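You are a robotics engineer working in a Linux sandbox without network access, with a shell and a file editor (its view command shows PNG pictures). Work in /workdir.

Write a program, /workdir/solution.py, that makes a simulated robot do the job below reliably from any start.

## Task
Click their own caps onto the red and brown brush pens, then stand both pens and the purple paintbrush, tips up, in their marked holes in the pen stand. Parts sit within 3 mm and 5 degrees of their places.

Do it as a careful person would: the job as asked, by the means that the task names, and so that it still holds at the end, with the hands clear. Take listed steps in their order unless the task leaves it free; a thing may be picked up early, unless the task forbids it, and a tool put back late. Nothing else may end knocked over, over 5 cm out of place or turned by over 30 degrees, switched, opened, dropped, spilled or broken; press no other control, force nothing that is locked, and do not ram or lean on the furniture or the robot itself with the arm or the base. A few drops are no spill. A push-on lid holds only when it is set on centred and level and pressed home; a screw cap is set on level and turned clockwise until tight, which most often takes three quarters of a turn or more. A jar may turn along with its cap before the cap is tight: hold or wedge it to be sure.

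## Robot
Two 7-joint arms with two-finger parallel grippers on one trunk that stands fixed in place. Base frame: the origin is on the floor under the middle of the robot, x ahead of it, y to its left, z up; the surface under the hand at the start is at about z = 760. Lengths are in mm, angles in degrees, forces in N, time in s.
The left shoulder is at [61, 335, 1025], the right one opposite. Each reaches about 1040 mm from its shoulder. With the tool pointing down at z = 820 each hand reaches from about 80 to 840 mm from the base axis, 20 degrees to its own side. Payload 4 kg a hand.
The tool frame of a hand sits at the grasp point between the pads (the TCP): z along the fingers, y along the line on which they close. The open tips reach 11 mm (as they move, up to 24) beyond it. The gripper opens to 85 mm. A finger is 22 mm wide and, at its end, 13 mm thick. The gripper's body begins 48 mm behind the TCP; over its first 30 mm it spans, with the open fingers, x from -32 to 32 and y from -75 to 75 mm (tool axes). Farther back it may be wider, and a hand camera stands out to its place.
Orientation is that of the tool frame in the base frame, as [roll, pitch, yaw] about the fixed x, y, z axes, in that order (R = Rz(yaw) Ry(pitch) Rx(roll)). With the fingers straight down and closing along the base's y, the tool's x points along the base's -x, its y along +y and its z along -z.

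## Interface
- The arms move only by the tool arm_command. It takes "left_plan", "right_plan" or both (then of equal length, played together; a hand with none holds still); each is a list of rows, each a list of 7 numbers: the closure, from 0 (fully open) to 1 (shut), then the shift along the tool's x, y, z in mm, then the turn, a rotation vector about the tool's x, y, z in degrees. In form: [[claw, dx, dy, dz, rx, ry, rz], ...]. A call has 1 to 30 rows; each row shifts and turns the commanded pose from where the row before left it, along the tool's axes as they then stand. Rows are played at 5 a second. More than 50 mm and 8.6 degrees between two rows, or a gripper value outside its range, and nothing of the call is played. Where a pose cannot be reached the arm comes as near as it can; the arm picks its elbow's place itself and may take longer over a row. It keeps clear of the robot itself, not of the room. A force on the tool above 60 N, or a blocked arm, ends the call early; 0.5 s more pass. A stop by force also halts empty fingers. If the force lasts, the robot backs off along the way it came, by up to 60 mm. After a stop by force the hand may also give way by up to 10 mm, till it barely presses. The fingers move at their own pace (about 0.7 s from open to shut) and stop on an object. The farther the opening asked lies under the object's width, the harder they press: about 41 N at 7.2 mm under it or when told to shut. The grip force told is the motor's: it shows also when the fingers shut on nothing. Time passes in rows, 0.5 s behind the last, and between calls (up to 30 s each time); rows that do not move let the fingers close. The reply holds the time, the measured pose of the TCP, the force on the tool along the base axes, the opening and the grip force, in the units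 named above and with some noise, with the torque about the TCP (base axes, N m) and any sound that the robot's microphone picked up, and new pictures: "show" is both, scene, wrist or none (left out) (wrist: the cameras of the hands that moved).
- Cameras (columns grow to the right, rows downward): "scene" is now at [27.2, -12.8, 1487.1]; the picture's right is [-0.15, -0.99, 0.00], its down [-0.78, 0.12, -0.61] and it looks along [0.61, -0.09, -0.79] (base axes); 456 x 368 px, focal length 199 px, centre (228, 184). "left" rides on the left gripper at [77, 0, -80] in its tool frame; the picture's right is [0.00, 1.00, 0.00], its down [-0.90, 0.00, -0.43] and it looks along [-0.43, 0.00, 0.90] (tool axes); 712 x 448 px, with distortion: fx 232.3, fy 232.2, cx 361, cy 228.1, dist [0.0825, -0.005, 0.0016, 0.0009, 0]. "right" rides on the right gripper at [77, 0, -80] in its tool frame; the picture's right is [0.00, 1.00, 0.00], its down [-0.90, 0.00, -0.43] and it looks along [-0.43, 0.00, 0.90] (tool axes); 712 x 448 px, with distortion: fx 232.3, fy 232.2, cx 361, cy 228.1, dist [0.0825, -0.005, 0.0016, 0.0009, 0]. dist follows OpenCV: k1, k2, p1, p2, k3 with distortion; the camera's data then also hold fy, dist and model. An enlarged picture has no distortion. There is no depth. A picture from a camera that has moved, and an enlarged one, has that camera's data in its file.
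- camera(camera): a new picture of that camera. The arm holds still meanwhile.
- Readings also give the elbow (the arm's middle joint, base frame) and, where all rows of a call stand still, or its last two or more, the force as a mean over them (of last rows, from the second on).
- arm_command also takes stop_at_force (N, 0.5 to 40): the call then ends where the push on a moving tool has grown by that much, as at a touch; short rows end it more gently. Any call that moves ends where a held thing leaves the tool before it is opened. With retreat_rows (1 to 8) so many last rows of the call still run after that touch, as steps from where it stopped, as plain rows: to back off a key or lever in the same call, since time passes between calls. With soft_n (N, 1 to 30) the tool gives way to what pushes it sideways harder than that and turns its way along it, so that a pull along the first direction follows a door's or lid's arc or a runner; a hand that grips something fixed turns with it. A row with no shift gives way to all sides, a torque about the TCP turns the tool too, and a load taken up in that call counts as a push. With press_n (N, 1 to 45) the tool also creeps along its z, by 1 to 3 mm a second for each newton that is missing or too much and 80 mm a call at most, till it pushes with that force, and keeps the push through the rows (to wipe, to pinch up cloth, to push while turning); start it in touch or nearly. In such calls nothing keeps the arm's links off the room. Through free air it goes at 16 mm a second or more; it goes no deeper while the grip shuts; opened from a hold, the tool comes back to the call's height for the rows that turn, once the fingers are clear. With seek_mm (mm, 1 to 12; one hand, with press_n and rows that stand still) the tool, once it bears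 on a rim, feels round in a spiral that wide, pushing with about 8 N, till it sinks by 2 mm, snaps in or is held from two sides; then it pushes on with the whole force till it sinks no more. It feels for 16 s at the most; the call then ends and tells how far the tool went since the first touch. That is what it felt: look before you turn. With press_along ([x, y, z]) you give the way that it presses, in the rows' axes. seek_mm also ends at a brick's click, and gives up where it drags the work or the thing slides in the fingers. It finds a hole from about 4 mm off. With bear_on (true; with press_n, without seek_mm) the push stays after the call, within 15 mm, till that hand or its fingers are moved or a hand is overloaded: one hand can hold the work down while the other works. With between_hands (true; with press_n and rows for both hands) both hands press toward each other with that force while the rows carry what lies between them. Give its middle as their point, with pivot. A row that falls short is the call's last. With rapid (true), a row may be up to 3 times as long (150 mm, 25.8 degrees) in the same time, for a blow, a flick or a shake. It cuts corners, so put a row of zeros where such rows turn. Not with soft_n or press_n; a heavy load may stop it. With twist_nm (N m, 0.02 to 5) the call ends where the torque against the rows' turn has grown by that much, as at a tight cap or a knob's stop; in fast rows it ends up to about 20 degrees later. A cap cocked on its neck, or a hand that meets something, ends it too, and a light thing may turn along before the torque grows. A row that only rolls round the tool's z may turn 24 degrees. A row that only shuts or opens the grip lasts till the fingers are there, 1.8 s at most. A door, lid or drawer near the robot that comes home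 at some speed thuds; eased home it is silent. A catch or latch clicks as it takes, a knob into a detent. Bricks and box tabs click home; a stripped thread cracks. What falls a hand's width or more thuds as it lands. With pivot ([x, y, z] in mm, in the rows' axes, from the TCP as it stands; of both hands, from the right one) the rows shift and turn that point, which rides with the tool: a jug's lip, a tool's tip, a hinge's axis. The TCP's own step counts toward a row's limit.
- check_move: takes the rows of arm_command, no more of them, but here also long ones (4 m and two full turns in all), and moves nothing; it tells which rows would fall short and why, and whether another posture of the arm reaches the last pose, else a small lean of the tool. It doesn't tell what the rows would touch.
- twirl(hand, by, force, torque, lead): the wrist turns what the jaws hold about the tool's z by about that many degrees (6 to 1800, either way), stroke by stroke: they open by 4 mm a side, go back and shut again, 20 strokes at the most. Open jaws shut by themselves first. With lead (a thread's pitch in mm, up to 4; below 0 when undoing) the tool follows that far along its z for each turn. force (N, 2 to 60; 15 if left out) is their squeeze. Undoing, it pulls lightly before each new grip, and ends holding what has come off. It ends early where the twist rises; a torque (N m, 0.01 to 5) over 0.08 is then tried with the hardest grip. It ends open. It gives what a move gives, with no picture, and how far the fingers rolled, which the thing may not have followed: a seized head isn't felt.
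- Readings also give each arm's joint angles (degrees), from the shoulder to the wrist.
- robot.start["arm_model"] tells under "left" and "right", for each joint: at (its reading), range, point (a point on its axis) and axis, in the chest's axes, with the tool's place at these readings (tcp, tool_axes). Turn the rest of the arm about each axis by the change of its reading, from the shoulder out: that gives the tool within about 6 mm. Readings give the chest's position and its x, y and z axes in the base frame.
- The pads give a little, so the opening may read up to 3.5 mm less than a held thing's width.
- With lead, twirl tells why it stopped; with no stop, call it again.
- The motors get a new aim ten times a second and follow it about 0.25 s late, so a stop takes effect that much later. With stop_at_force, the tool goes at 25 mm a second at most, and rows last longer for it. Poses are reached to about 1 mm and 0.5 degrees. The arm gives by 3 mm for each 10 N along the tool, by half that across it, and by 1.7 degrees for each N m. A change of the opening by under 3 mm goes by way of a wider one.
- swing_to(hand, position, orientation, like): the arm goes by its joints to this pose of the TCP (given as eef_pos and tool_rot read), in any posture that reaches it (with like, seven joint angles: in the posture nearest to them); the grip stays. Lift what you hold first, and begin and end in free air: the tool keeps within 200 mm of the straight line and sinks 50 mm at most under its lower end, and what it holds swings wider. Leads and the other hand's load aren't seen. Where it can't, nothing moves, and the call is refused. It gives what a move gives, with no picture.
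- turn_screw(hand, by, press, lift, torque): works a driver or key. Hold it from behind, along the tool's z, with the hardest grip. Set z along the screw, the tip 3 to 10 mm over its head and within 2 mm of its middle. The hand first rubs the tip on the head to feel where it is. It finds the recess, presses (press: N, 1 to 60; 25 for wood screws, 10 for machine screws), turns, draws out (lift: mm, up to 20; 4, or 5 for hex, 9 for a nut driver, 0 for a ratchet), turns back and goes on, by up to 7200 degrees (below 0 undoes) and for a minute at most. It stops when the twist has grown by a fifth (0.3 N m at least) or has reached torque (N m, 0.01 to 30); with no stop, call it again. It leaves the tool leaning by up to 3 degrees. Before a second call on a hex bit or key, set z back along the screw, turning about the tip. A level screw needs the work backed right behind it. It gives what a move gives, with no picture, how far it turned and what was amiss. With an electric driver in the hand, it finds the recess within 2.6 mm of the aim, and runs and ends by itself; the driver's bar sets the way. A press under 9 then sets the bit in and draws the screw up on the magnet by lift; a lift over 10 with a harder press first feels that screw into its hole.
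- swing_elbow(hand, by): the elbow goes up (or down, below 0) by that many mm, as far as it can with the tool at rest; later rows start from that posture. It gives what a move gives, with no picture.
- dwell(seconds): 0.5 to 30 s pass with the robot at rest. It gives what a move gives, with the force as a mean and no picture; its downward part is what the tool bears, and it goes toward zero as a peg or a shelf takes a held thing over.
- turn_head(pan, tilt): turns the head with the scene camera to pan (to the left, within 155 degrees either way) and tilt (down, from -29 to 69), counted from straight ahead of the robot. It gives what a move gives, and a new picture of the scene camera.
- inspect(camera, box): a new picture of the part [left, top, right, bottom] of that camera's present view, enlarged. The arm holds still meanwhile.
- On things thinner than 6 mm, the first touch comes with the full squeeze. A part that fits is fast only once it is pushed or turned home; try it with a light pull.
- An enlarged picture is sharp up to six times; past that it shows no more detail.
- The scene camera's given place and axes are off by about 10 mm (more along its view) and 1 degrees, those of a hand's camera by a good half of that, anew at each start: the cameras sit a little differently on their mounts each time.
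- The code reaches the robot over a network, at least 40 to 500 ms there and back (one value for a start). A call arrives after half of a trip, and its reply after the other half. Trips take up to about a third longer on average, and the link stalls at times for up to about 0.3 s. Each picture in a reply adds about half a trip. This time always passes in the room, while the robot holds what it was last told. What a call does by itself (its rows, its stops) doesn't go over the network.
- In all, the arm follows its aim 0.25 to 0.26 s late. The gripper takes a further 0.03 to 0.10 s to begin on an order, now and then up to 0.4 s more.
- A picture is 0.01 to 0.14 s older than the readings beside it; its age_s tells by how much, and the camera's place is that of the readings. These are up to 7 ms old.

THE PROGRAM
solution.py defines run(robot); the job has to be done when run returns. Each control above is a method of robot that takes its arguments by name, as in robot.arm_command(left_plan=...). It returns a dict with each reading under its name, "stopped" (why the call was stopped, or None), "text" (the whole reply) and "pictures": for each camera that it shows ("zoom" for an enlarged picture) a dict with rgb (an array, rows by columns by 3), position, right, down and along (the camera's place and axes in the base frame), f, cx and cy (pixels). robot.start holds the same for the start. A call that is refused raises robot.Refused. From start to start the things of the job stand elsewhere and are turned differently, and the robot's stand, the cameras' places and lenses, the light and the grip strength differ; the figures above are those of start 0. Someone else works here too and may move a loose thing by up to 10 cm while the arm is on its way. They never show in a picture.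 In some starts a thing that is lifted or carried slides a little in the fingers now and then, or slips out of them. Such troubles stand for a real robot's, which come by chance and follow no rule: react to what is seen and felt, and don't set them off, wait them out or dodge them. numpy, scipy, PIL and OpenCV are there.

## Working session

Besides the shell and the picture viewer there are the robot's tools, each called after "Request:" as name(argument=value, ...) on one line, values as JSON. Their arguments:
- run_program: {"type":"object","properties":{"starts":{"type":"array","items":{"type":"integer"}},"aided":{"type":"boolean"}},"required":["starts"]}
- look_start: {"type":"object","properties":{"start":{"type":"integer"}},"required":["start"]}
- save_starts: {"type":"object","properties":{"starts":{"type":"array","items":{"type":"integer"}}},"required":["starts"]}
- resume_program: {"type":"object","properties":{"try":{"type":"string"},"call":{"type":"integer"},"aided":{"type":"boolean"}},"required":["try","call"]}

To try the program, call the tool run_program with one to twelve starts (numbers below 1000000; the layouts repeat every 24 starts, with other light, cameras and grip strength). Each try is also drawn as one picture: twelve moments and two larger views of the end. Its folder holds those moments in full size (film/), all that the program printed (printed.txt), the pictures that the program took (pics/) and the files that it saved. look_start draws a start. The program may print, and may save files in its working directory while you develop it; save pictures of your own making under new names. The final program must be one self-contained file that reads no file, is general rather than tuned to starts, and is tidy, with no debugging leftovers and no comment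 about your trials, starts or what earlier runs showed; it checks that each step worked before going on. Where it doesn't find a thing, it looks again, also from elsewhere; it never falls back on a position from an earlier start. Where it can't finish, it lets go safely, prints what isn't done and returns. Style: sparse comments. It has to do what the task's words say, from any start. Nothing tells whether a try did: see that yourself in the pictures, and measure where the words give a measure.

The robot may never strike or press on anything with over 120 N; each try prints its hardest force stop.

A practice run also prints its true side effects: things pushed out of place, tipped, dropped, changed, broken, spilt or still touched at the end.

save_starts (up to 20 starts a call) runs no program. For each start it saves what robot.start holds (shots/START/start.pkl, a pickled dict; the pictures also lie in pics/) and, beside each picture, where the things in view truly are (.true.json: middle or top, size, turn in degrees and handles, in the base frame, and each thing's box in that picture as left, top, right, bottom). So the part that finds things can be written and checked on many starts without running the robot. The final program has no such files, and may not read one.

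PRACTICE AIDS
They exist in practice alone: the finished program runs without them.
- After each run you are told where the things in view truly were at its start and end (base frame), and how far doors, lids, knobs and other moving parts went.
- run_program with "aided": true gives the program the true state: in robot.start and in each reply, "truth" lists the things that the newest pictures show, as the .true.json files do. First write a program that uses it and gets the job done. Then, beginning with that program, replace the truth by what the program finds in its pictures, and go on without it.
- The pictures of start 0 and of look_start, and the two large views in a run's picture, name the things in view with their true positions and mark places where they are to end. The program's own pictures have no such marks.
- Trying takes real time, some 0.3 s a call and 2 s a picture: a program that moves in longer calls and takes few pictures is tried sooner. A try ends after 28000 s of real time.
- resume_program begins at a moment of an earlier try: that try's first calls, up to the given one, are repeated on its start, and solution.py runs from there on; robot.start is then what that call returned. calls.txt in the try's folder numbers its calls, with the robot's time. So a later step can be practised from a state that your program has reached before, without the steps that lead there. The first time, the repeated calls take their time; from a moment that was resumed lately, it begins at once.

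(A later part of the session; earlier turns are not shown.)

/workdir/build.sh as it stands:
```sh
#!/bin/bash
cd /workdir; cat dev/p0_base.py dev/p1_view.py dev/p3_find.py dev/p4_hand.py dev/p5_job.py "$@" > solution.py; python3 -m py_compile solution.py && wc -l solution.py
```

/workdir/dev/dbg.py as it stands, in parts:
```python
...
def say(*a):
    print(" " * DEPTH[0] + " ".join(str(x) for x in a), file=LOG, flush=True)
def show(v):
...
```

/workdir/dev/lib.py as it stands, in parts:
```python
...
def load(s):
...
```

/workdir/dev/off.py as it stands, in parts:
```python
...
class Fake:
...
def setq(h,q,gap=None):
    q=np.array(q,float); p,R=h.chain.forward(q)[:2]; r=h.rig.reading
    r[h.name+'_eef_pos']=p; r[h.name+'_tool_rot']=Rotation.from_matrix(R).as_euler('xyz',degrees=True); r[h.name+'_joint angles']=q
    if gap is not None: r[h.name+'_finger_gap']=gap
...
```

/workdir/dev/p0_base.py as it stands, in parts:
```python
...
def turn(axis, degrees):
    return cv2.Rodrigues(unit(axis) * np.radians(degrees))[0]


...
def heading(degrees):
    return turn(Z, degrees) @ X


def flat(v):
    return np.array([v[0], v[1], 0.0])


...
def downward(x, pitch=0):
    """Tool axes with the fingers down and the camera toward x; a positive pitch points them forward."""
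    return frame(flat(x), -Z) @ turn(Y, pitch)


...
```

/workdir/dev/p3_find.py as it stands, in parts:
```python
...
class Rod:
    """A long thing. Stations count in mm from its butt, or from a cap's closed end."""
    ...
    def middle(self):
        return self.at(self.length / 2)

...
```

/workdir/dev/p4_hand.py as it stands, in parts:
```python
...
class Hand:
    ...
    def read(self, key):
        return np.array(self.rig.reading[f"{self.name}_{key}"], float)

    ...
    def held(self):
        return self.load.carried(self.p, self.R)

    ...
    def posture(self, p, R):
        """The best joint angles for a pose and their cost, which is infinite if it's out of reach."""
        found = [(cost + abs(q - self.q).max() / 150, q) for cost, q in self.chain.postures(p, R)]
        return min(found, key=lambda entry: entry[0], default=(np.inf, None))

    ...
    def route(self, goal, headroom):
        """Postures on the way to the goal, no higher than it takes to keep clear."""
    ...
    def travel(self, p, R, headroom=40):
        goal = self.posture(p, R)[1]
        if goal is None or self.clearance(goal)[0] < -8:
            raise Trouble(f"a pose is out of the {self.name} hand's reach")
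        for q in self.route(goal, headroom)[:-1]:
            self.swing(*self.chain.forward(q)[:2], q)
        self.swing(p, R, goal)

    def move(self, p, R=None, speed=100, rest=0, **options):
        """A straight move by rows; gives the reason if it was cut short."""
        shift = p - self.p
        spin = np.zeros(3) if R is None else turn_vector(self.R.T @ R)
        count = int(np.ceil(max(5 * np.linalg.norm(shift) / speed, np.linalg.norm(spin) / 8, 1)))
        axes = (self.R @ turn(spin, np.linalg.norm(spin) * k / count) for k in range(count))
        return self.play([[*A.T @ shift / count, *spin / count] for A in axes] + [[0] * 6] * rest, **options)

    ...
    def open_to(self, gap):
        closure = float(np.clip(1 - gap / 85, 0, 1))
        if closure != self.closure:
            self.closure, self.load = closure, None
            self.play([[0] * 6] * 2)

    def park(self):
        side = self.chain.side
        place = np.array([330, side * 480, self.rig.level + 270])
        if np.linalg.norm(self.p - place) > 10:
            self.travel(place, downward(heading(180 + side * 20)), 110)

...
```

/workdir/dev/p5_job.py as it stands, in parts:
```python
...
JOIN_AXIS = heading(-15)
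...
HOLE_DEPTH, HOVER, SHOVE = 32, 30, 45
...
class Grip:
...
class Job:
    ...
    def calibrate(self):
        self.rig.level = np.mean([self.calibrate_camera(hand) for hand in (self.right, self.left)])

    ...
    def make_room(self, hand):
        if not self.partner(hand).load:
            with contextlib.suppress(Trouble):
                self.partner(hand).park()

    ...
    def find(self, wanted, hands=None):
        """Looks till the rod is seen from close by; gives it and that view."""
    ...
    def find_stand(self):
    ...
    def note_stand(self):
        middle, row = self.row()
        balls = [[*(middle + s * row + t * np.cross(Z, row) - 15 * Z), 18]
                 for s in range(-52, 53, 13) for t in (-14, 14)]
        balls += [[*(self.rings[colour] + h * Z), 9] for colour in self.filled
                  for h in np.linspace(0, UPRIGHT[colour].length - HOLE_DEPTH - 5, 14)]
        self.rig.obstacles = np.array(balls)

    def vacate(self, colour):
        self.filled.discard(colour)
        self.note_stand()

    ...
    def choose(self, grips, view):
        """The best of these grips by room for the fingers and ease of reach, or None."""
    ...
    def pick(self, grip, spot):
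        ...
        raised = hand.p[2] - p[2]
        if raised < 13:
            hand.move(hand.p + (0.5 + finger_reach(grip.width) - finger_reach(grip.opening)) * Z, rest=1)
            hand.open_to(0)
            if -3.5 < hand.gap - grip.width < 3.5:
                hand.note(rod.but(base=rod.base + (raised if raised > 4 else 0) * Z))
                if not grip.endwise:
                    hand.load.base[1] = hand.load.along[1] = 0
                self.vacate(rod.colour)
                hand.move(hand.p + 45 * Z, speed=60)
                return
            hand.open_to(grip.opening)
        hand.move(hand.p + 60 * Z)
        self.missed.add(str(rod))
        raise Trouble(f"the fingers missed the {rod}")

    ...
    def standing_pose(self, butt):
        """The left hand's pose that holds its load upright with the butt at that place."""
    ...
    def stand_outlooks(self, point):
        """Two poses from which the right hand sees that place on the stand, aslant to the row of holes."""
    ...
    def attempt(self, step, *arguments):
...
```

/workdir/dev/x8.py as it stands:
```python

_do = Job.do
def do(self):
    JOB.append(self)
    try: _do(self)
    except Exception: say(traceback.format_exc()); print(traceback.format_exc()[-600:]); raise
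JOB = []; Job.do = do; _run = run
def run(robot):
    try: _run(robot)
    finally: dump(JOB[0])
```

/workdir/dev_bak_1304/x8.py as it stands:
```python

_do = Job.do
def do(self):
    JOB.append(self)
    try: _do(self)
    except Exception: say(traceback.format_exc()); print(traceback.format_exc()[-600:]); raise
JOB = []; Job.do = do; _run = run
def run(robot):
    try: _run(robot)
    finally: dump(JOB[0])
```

```bash
cd /workdir && python3 - <<'E'
p='dev/p5_job.py'; s=open(p).read()
a='''                self.vacate(rod.colour)
                hand.move(hand.p + 45 * Z, speed=60)
'''
assert s.count(a)==1
s=s.replace(a,'''                self.missed.discard(str(rod))
'''+a)
open(p,'w').write(s)
E
export OMP_NUM_THREADS=1 OPENBLAS_NUM_THREADS=1; cat > /tmp/s.py <<'E'
exec(open('/workdir/dev/off.py').read())
job=Job(Fake(0)); L,Rr=job.rig.hands
V,M,level=pickle.load(open('/workdir/runs/017_start2/views.pkl','rb'))
loads={}
for v in V:
    l=v[3][0][3]
    if l and l['kind'] in('paintbrush','capped pen') and abs(l['along'][2])>0.2 and abs(v[3][0][1][2,2])<0.7: loads[l['colour']]=Rod(**l)
print(loads.keys())
def park(h): 
    side=h.chain.side; setq(h,h.posture(np.array([330,side*480,1030.]),downward(heading(180+side*20)))[1],85)
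for x,y,yaw in [(400,-440,0),(500,-340,0),(300,-340,0),(470,-410,0),(330,-410,0),(550,-290,0),(520,-360,0),(450,-390,25),(450,-390,-25),(300,-140,0),(400,-40,0),(400,-340,45),(400,-340,-45),(400,-240,90),(400,-240,180)]:
    row=heading(-90+yaw); job.rings={c:np.array([x,y,802.])+k*42*row for c,k in(('purple',1),('brown',0),('red',-1))}
    job.filled=set(); out=[]
    for c in sorted(job.rings,key=lambda c:-job.rings[c]@job.row()[1]):
        job.note_stand(); park(Rr); L.load=loads[c]
        setq(L,L.posture(np.array([380,220,830.]),downward(JOIN_AXIS,-20))[1],10)
        try:
            p,R=job.standing_pose(job.rings[c]+HOVER*Z); cost,q=L.posture(p,R); L.route(q,40); setq(L,q)
            poses=job.stand_outlooks(job.rings[c])
            for p,R in poses:
                q=Rr.posture(p,R)[1]; Rr.route(q,110); setq(Rr,q)
            out.append(f'{c} ok {cost:.1f}')
        except Trouble as e: out.append(f'{c} {e}')
        job.filled.add(c)
    print(x,y,yaw,out,flush=True)
E
python3 /tmp/s.py
```

```text
dict_keys(['purple', 'brown', 'red'])
400 -440 0 ['purple ok 0.7', 'brown ok 0.6', 'red ok 0.6']
500 -340 0 ['purple ok 0.6', 'brown ok 0.6', 'red ok 0.6']
300 -340 0 ['purple ok 0.7', 'brown ok 0.7', 'red ok 0.7']
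470 -410 0 ['purple ok 0.7', 'brown ok 0.7', 'red ok 0.6']
330 -410 0 ['purple no clear way for the left hand', 'brown ok 0.7', 'red ok 0.6']
550 -290 0 ['purple ok 0.7', 'brown ok 0.7', 'red ok 0.7']
520 -360 0 ['purple ok 0.7', 'brown ok 0.7', 'red ok 0.7']
450 -390 25 ['purple ok 0.6', 'brown ok 0.6', 'red ok 0.6']
450 -390 -25 ['purple ok 0.6', 'brown ok 0.6', 'red ok 0.6']
300 -140 0 ['purple ok 0.9', 'brown ok 1.0', 'red ok 1.0']
400 -40 0 ['purple ok 1.0', 'brown ok 1.0', 'red ok 1.0']
400 -340 45 ['purple ok 0.7', 'brown ok 0.7', 'red ok 0.7']
400 -340 -45 ['purple ok 0.6', 'brown ok 0.7', 'red ok 0.7']
400 -240 90 ['purple ok 0.6', 'brown ok 0.7', 'red ok 1.0']
400 -240 180 ['red ok 0.7', 'brown ok 0.7', 'purple ok 0.7']
```

```bash
cd /workdir && python3 - <<'E'
p='dev/p4_hand.py'; s=open(p).read()
a='''        place = np.array([330, side * 480, self.rig.level + 270])
'''
assert s.count(a)==1
s=s.replace(a,'''        aside = (side * self.rig.obstacles[:, 1] + 90).max(initial=480)
        place = np.array([330, side * aside, self.rig.level + 270])
''')
open(p,'w').write(s)
s=open('/tmp/s.py').read()
s=s.replace("np.array([330,side*480,1030.])","np.array([330,side*(side*h.rig.obstacles[:,1]+90).max(initial=480),1030.])")
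i=s.index('for x,y,yaw in'); j=s.index('\n',i)
s=s[:i]+"for x,y,yaw in [(400+100*np.cos(a),-340+100*np.sin(a),w) for a in np.radians(np.arange(135,320,22.5)) for w in (-20,0,20)]:"+s[j:]
s=s.replace("print(x,y,yaw,out,flush=True)","print(round(x),round(y),yaw,[o for o in out if ' ok' not in o],flush=True)")
open('/tmp/s.py','w').write(s)
E
export OMP_NUM_THREADS=1 OPENBLAS_NUM_THREADS=1; python3 /tmp/s.py
```

```text
dict_keys(['purple', 'brown', 'red'])
329 -269 -20 []
329 -269 0 []
329 -269 20 []
308 -302 -20 []
308 -302 0 []
308 -302 20 []
300 -340 -20 []
300 -340 0 []
300 -340 20 []
308 -378 -20 []
308 -378 0 []
308 -378 20 []
329 -411 -20 []
329 -411 0 []
329 -411 20 []
362 -432 -20 []
362 -432 0 []
362 -432 20 []
400 -440 -20 []
400 -440 0 []
400 -440 20 []
438 -432 -20 []
438 -432 0 []
438 -432 20 []
471 -411 -20 []
471 -411 0 []
471 -411 20 []
```

```bash
cd /workdir && cat > dev/x11.py <<'E'

# dev only: the robot first rearranges things, then forgets it did
import os
SEED = int(os.getcwd().split("start")[-1]); RNG = np.random.default_rng(SEED)
def shuffle(self, wanted):
    rod, view = self.find(wanted); before = rod
    stations = [23] if rod.kind == "cap" else np.arange(6, min(rod.length, 139) - 22, 4)
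    grips = [Grip(hand, rod, station, pitch, way, cost=abs(station - rod.length / 2) / 60)
             for hand in self.rig.hands for station in stations for pitch in (0, -15, 15) for way in (1, -1)]
    if rod.kind == "cap":
        grips += [Grip(hand, rod, 23, pitch, way, True, offset) for hand in self.rig.hands
                  for pitch in (0, -12, 12, -22, 22) for way in (1, -1) for offset in (0, -2.5, 2.5, -5, 5)]
    grip = self.choose(grips, view); hand = grip.hand
    self.pick(grip, np.array([400, 100, 760.]))
    for _ in range(200):
        d = heading(RNG.uniform(0, 360)) * RNG.uniform(40, 100); S = turn(Z, RNG.uniform(-40, 40)); m = hand.held.middle
        p, R = m + d + S @ (hand.p - m), S @ hand.R
        if (m + d)[0] < rod.middle[0] + 25 + 60 * (rod.kind != "cap") and hand.posture(p, R)[0] < 5 and hand.posture(p - 45 * Z, R)[0] < 5: break
    hand.travel(p, R); hand.move(hand.p - 60 * Z, speed=15, stop_at_force=3)
    print("MOVED", rod, rod.middle.round(), "->", hand.held.middle.round()); say("FAULT moved", show(hand.held))
    hand.open_to(hand.gap + 9); hand.move(hand.p + 70 * Z)
    self.last_seen[str(rod)] = before
def push_stand(self):
    hand = self.right; self.make_room(hand); middle, row = self.row(); d = [X, -X, Y, -Y][SEED % 4]
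    half = 66 if d[1] else 28; p = flat(middle) - d * (half + 25) + np.cross(Z, d) * RNG.uniform(-6, 6) + (self.level + 38) * Z
    R = downward(-X); hand.open_to(0); self.rig.obstacles = np.zeros((0, 4)); hand.travel(p + 70 * Z, R); hand.move(p, speed=25, stop_at_force=4)
    hand.move(p + d * (12 + (60 if SEED % 4 == 0 else 90)), speed=20, stop_at_force=12); hand.move(hand.p - 8 * d); hand.move(hand.p + 90 * Z); self.note_stand()
    print("PUSHED stand", d)
_do3 = Job.do
def do(self):
    self.calibrate(); self.find_stand()
    things = [Rod("pen", "red"), Rod("pen", "brown"), Rod("cap", "red"), Rod("cap", "brown"), Rod("paintbrush", "purple")]
    for i in RNG.permutation(5)[:3]: self.attempt(shuffle, self, things[i])
    push_stand(self)
    self.calibrate = lambda: None
    _do3(self)
Job.do = do
E
./build.sh dev/dbg.py dev/x8.py dev/x11.py
```

```text
1548 solution.py
```

Request:
run_program(starts=[3,4,5,6,7,10], aided=true)

```text
start 3: the program ran to its end; ended at 970 s after 508 calls; force stops 0; side effects: none; picture: runs/018_start3/film.png
truly, at the start (base frame, mm): red brush pen middle [511.0, 137.0, 765.0], turned -156.0 degrees; brown brush pen middle [512.0, 84.0, 765.0], turned -153.0 degrees; round paintbrush middle [545.0, -67.0, 770.0], turned -69.0 degrees; red pen cap middle [696.0, 64.0, 766.0], turned 17.0 degrees; brown pen cap middle [677.0, 54.0, 767.0], turned 25.0 degrees; stained paper towel middle [613.0, 198.0, 764.0]; black brush pen middle [587.0, 349.0, 766.0], turned -94.0 degrees; blue brush pen middle [581.0, 379.0, 766.0], turned -94.0 degrees; black pen cap middle [637.0, 347.0, 767.0], turned -94.0 degrees; green brush pen middle [587.0, 407.0, 766.0], turned -91.0 degrees; pen stand middle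 [400.0, -290.0, 781.0], turned -90.0 degrees; blue pen cap middle [631.0, 378.0, 767.0], turned -94.0 degrees; set square middle [763.0, 207.0, 785.0], turned -87.0 degrees; yellow brush pen middle [581.0, 439.0, 766.0], turned -92.0 degrees; sketchbook middle [599.0, 22.0, 764.0], turned -89.0 degrees; green pen cap middle [637.0, 408.0, 767.0], turned -91.0 degrees
truly, at the end (base frame, mm): red brush pen middle [401.0, -333.0, 835.0], turned 103.0 degrees; brown brush pen middle [400.0, -376.0, 835.0], turned 119.0 degrees; round paintbrush middle [398.0, -417.0, 863.0], turned 121.0 degrees; red pen cap middle [401.0, -332.0, 886.0], turned 34.0 degrees; brown pen cap middle [399.0, -376.0, 886.0], turned 150.0 degrees; pen stand middle [399.0, -376.0, 781.0], turned -92.0 degrees; sponge middle [550.0, -560.0, 776.0]; mixing dish middle [540.0, -415.0, 765.0], turned -86.0 degrees; yellow brush pen middle [581.0, 439.0, 766.0], turned -92.0 degrees; watercolour block middle [565.0, 585.0, 765.0], turned -93.0 degrees; green brush pen middle [587.0, 407.0, 766.0], turned -91.0 degrees; blue brush pen middle [581.0, 379.0, 766.0], turned -94.0 degrees; masking tape middle [560.0, -680.0, 769.0], turned -90.0 degrees; black brush pen middle [587.0, 349.0, 766.0], turned -94.0 degrees; yellow pen cap middle [631.0, 439.0, 767.0], turned -92.0 degrees; green pen cap middle [637.0, 408.0, 767.0], turned -91.0 degrees
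truly, parts that move: sketchbook cover turns from 180 (shut) to 0 (open) degrees: -0 at the start, -0 to -0 on the way, -0 at the end; supply box lid turns from 0 (shut) to 125 (open) degrees: -0 at the start, -0 to -0 on the way, -0 at the end
MOVED purple paintbrush [546. -66. 764.] -> [ 571. -135.  771.]
MOVED red cap [695.  63. 766.] -> [633.  93. 773.]
MOVED brown pen [512.  84. 765.] -> [507.  38. 765.]
PUSHED stand [-0. -1. -0.]
The pens are capped; all three stand in their holes.

start 4: the program ran to its end; ended at 1168 s after 597 calls; force stops 0; side effects: none; picture: runs/018_start4/film.png
truly, at the start (base frame, mm): red brush pen middle [511.0, 187.0, 765.0], turned -156.0 degrees; brown brush pen middle [503.0, 140.0, 765.0], turned -149.0 degrees; round paintbrush middle [544.0, -23.0, 770.0], turned -67.0 degrees; red pen cap middle [696.0, 114.0, 766.0], turned 17.0 degrees; brown pen cap middle [671.0, 123.0, 767.0], turned 29.0 degrees; pen stand middle [400.0, -240.0, 781.0], turned -90.0 degrees; sketchbook cover middle [607.0, -143.0, 764.0], turned to -0.0 degrees (shut 180.0, open 0.0); mixing dish middle [540.0, -365.0, 765.0], turned -86.0 degrees; rinse jar middle [675.0, -335.0, 807.0], turned -90.0 degrees; ochre paint cake middle [746.0, -196.0, 769.0], turned -90.0 degrees; sienna paint cake middle [746.0, -218.0, 769.0], turned -89.0 degrees; green paint cake middle [746.0, -174.0, 769.0], turned -88.0 degrees; grey paint cake middle [746.0, -240.0, 769.0], turned -92.0 degrees; stained paper towel middle [613.0, 248.0, 764.0]; emerald paint cake middle [746.0, -152.0, 769.0], turned -91.0 degrees; sky paint cake middle [746.0, -130.0, 769.0], turned -89.0 degrees
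truly, at the end (base frame, mm): red brush pen middle [457.0, -197.0, 835.0], turned 124.0 degrees; brown brush pen middle [456.0, -239.0, 835.0], turned 108.0 degrees; round paintbrush middle [457.0, -281.0, 864.0], turned 150.0 degrees; red pen cap middle [457.0, -196.0, 886.0], turned 60.0 degrees; brown pen cap middle [455.0, -239.0, 886.0], turned 150.0 degrees; sponge middle [550.0, -510.0, 776.0]; yellow brush pen middle [581.0, 489.0, 766.0], turned -92.0 degrees; mixing dish middle [540.0, -365.0, 765.0], turned -86.0 degrees; blue brush pen middle [581.0, 429.0, 766.0], turned -94.0 degrees; green brush pen middle [587.0, 457.0, 766.0], turned -91.0 degrees; pen stand middle [456.0, -240.0, 781.0], turned -90.0 degrees; black brush pen middle [587.0, 399.0, 766.0], turned -94.0 degrees; masking tape middle [560.0, -630.0, 769.0], turned -90.0 degrees; watercolour block middle [565.0, 635.0, 765.0], turned -93.0 degrees; yellow pen cap middle [631.0, 489.0, 767.0], turned -92.0 degrees; blue pen cap middle [631.0, 428.0, 767.0], turned -94.0 degrees
truly, parts that move: sketchbook cover turns from 180 (shut) to 0 (open) degrees: -0 at the start, -0 to -0 on the way, -0 at the end; supply box lid turns from 0 (shut) to 125 (open) degrees: -0 at the start, -0 to -0 on the way, -0 at the end
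MOVED red cap [693. 113. 766.] -> [710.  66. 777.]
MOVED purple paintbrush [544. -22. 763.] -> [454. -48. 763.]
MOVED red pen [509. 188. 765.] -> [431. 224. 765.]
PUSHED stand [1. 0. 0.]
Setback: pen and cap can't be made out in the fingers
The pens are capped; all three stand in their holes.

start 5: the program ran to its end; ended at 1898 s after 932 calls; force stops 0; side effects: none; picture: runs/018_start5/film.png
truly, at the start (base frame, mm): red brush pen middle [561.0, 137.0, 765.0], turned -156.0 degrees; brown brush pen middle [556.0, 96.0, 765.0], turned -156.0 degrees; round paintbrush middle [594.0, -73.0, 770.0], turned -67.0 degrees; red pen cap middle [746.0, 64.0, 766.0], turned 17.0 degrees; brown pen cap middle [720.0, 57.0, 767.0], turned 21.0 degrees; pen stand middle [450.0, -290.0, 781.0], turned -90.0 degrees; stained paper towel middle [663.0, 198.0, 764.0]; sketchbook middle [645.0, 18.0, 764.0], turned -87.0 degrees; sketchbook cover middle [657.0, -193.0, 764.0], turned to -0.0 degrees (shut 180.0, open 0.0); black brush pen middle [637.0, 349.0, 766.0], turned -94.0 degrees; blue brush pen middle [631.0, 379.0, 766.0], turned -94.0 degrees; mixing dish middle [590.0, -415.0, 765.0], turned -86.0 degrees; green brush pen middle [637.0, 407.0, 766.0], turned -91.0 degrees; black pen cap middle [687.0, 347.0, 767.0], turned -94.0 degrees; blue pen cap middle [681.0, 378.0, 767.0], turned -94.0 degrees; yellow brush pen middle [631.0, 439.0, 766.0], turned -92.0 degrees
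truly, at the end (base frame, mm): red brush pen middle [364.0, -246.0, 835.0], turned 107.0 degrees; brown brush pen middle [364.0, -289.0, 835.0], turned -136.0 degrees; round paintbrush middle [377.0, 220.0, 764.0], turned -108.0 degrees; red pen cap middle [365.0, -246.0, 886.0], turned 41.0 degrees; brown pen cap middle [365.0, -288.0, 886.0], turned 19.0 degrees; pen stand middle [364.0, -289.0, 781.0], turned -91.0 degrees; mixing dish middle [590.0, -415.0, 765.0], turned -86.0 degrees; sponge middle [600.0, -560.0, 776.0]; yellow brush pen middle [631.0, 439.0, 766.0], turned -92.0 degrees; watercolour block middle [615.0, 585.0, 765.0], turned -93.0 degrees; green brush pen middle [637.0, 407.0, 766.0], turned -91.0 degrees; blue brush pen middle [631.0, 379.0, 766.0], turned -94.0 degrees; black brush pen middle [637.0, 349.0, 766.0], turned -94.0 degrees; masking tape middle [610.0, -680.0, 769.0], turned -90.0 degrees; yellow pen cap middle [681.0, 439.0, 767.0], turned -92.0 degrees
truly, parts that move: sketchbook cover turns from 180 (shut) to 0 (open) degrees: -0 at the start, -0 to -0 on the way, -0 at the end; supply box lid turns from 0 (shut) to 125 (open) degrees: -0 at the start, -0 to -0 on the way, -0 at the end
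MOVED purple paintbrush [596. -72. 763.] -> [539. -76. 763.]
MOVED brown cap [721.  57. 766.] -> [671. 100. 773.]
MOVED brown pen [557.  95. 765.] -> [563. 162. 773.]
PUSHED stand [-1. -0. -0.]
Setback: the left hand didn't get there: out of reach
Setback: the purple paintbrush can't be made out over its hole
Setback: the purple paintbrush can't be made out over its hole
Setback: the purple paintbrush can't be made out over its hole
Setback: the purple paintbrush can't be made out over its hole
Setback: the left hand didn't get there: out of reach
Setback: the left hand didn't get there: out of reach
Setback: the left hand didn't get there: out of reach
Setback: the left hand didn't get there: out of reach
Setback: the left hand didn't get there: out of reach
Not done: stand the purple paintbrush in its hole

start 6: the program ran to its end; ended at 1219 s after 567 calls; force stops 0; side effects: none; picture: runs/018_start6/film.png
truly, at the start (base frame, mm): red brush pen middle [511.0, 287.0, 765.0], turned -156.0 degrees; brown brush pen middle [512.0, 234.0, 765.0], turned -153.0 degrees; round paintbrush middle [540.0, 80.0, 770.0], turned -71.0 degrees; red pen cap middle [696.0, 214.0, 766.0], turned 17.0 degrees; brown pen cap middle [677.0, 204.0, 767.0], turned 25.0 degrees; pen stand middle [400.0, -140.0, 781.0], turned -90.0 degrees; black brush pen middle [587.0, 499.0, 766.0], turned -94.0 degrees; blue brush pen middle [581.0, 529.0, 766.0], turned -94.0 degrees; green brush pen middle [587.0, 557.0, 766.0], turned -91.0 degrees; stained paper towel middle [613.0, 348.0, 764.0]; black pen cap middle [637.0, 497.0, 767.0], turned -94.0 degrees; yellow brush pen middle [581.0, 589.0, 766.0], turned -92.0 degrees; blue pen cap middle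 [631.0, 528.0, 767.0], turned -94.0 degrees; green pen cap middle [637.0, 558.0, 767.0], turned -91.0 degrees; yellow pen cap middle [631.0, 589.0, 767.0], turned -92.0 degrees; sketchbook cover middle [595.0, -43.0, 764.0], turned to -0.0 degrees (shut 180.0, open 0.0)
truly, at the end (base frame, mm): red brush pen middle [398.0, -64.0, 835.0], turned 61.0 degrees; brown brush pen middle [399.0, -105.0, 835.0], turned 100.0 degrees; round paintbrush middle [400.0, -147.0, 864.0], turned 105.0 degrees; red pen cap middle [399.0, -64.0, 886.0], turned -1.0 degrees; brown pen cap middle [398.0, -105.0, 886.0], turned 140.0 degrees; sponge middle [550.0, -410.0, 776.0]; masking tape middle [560.0, -530.0, 769.0], turned -90.0 degrees; blue brush pen middle [581.0, 529.0, 766.0], turned -94.0 degrees; black brush pen middle [587.0, 499.0, 766.0], turned -94.0 degrees; green brush pen middle [587.0, 557.0, 766.0], turned -91.0 degrees; yellow brush pen middle [581.0, 589.0, 766.0], turned -92.0 degrees; mixing dish middle [540.0, -265.0, 765.0], turned -86.0 degrees; blue pen cap middle [631.0, 528.0, 767.0], turned -94.0 degrees; black pen cap middle [637.0, 497.0, 767.0], turned -94.0 degrees; stained paper towel middle [610.0, 345.0, 764.0]; green pen cap middle [637.0, 558.0, 767.0], turned -91.0 degrees
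truly, parts that move: sketchbook cover turns from 180 (shut) to 0 (open) degrees: -0 at the start, -0 to -0 on the way, -0 at the end; supply box lid turns from 0 (shut) to 125 (open) degrees: -0 at the start, -0 to -0 on the way, -0 at the end
MOVED red cap [695. 215. 766.] -> [656. 285. 773.]
MOVED purple paintbrush [541.  82. 764.] -> [592.  97. 770.]
MOVED red pen [511. 288. 765.] -> [440. 320. 764.]
PUSHED stand [0. 1. 0.]
Setback: the red cap slipped out of the fingers
The pens are capped; all three stand in their holes.

start 7: the program ran to its end; ended at 1077 s after 587 calls; force stops 0; side effects: none; picture: runs/018_start7/film.png
truly, at the start (base frame, mm): red brush pen middle [511.0, 87.0, 765.0], turned -156.0 degrees; brown brush pen middle [509.0, 36.0, 765.0], turned -153.0 degrees; round paintbrush middle [544.0, -123.0, 770.0], turned -67.0 degrees; red pen cap middle [696.0, 14.0, 766.0], turned 17.0 degrees; brown pen cap middle [674.0, 5.0, 767.0], turned 24.0 degrees; pen stand middle [400.0, -340.0, 781.0], turned -90.0 degrees; sketchbook cover middle [607.0, -243.0, 764.0], turned to -0.0 degrees (shut 180.0, open 0.0); stained paper towel middle [613.0, 148.0, 764.0]; mixing dish middle [540.0, -465.0, 765.0], turned -86.0 degrees; black brush pen middle [587.0, 299.0, 766.0], turned -94.0 degrees; rinse jar middle [675.0, -435.0, 807.0], turned -90.0 degrees; blue brush pen middle [581.0, 329.0, 766.0], turned -94.0 degrees; sketchbook middle [595.0, -32.0, 764.0], turned -87.0 degrees; green brush pen middle [587.0, 357.0, 766.0], turned -91.0 degrees; black pen cap middle [637.0, 297.0, 767.0], turned -94.0 degrees; blue pen cap middle [631.0, 328.0, 767.0], turned -94.0 degrees
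truly, at the end (base frame, mm): red brush pen middle [400.0, -388.0, 835.0], turned 151.0 degrees; brown brush pen middle [400.0, -429.0, 835.0], turned 120.0 degrees; round paintbrush middle [400.0, -472.0, 863.0], turned 103.0 degrees; red pen cap middle [400.0, -387.0, 886.0], turned 89.0 degrees; brown pen cap middle [400.0, -429.0, 886.0], turned 152.0 degrees; pen stand middle [400.0, -430.0, 781.0], turned -90.0 degrees; sponge middle [550.0, -610.0, 776.0]; mixing dish middle [540.0, -465.0, 765.0], turned -86.0 degrees; watercolour block middle [565.0, 535.0, 765.0], turned -93.0 degrees; yellow brush pen middle [581.0, 389.0, 766.0], turned -92.0 degrees; masking tape middle [560.0, -730.0, 769.0], turned -90.0 degrees; green brush pen middle [587.0, 357.0, 766.0], turned -91.0 degrees; blue brush pen middle [581.0, 329.0, 766.0], turned -94.0 degrees; black brush pen middle [587.0, 299.0, 766.0], turned -94.0 degrees; yellow pen cap middle [631.0, 389.0, 767.0], turned -92.0 degrees; green pen cap middle [637.0, 358.0, 767.0], turned -91.0 degrees
truly, parts that move: sketchbook cover turns from 180 (shut) to 0 (open) degrees: -0 at the start, -0 to -0 on the way, -0 at the end; supply box lid turns from 0 (shut) to 125 (open) degrees: -0 at the start, -0 to -0 on the way, -0 at the end; paint box lid turns from 0 (shut) to 180 (open) degrees: 180 at the start, 180 to 180 on the way, 180 at the end
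MOVED red cap [695.  12. 766.] -> [704. -40. 772.]
MOVED red pen [511.  87. 765.] -> [539.  58. 772.]
MOVED purple paintbrush [ 546. -123.  763.] -> [ 565. -188.  771.]
PUSHED stand [-0. -1. -0.]
Setback: the purple paintbrush isn't where it was
The pens are capped; all three stand in their holes.

start 10: the program ran to its end; ended at 1262 s after 600 calls; force stops 0; side effects: none; picture: runs/018_start10/film.png
truly, at the start (base frame, mm): red brush pen middle [561.0, 138.0, 765.0], turned -156.0 degrees; brown brush pen middle [561.0, 84.0, 765.0], turned -153.0 degrees; round paintbrush middle [594.0, -73.0, 770.0], turned -67.0 degrees; red pen cap middle [746.0, 64.0, 766.0], turned 18.0 degrees; brown pen cap middle [727.0, 55.0, 767.0], turned 25.0 degrees; pen stand middle [450.0, -290.0, 781.0], turned -90.0 degrees; sketchbook cover middle [657.0, -193.0, 764.0], turned to -0.0 degrees (shut 180.0, open 0.0); stained paper towel middle [663.0, 198.0, 764.0]; sketchbook middle [645.0, 19.0, 764.0], turned -87.0 degrees; black brush pen middle [636.0, 349.0, 766.0], turned -94.0 degrees; blue brush pen middle [630.0, 379.0, 766.0], turned -94.0 degrees
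truly, at the end (base frame, mm): red brush pen middle [449.0, -155.0, 835.0], turned 116.0 degrees; brown brush pen middle [450.0, -198.0, 835.0], turned 152.0 degrees; round paintbrush middle [449.0, -239.0, 863.0], turned 30.0 degrees; red pen cap middle [450.0, -155.0, 886.0], turned 32.0 degrees; brown pen cap middle [451.0, -198.0, 886.0], turned 0.0 degrees; mixing dish middle [590.0, -415.0, 765.0], turned -86.0 degrees; sponge middle [600.0, -560.0, 776.0]; pen stand middle [449.0, -198.0, 781.0], turned -90.0 degrees; yellow brush pen middle [630.0, 439.0, 766.0], turned -92.0 degrees; watercolour block middle [615.0, 585.0, 765.0], turned -93.0 degrees; green brush pen middle [636.0, 407.0, 766.0], turned -91.0 degrees; blue brush pen middle [630.0, 379.0, 766.0], turned -94.0 degrees; black brush pen middle [636.0, 349.0, 766.0], turned -94.0 degrees; masking tape middle [610.0, -680.0, 769.0], turned -90.0 degrees; yellow pen cap middle [681.0, 440.0, 767.0], turned -92.0 degrees
truly, parts that move: sketchbook cover turns from 180 (shut) to 0 (open) degrees: -0 at the start, -0 to -0 on the way, -0 at the end; supply box lid turns from 0 (shut) to 125 (open) degrees: -0 at the start, -0 to -0 on the way, -0 at the end
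MOVED brown cap [728.  54. 766.] -> [752.  11. 773.]
MOVED red cap [745.  64. 766.] -> [658. 106. 772.]
MOVED purple paintbrush [596. -73. 763.] -> [556. -11. 762.]
PUSHED stand [0. 1. 0.]
Setback: the left hand didn't get there: out of reach
The pens are capped; all three stand in their holes.
```

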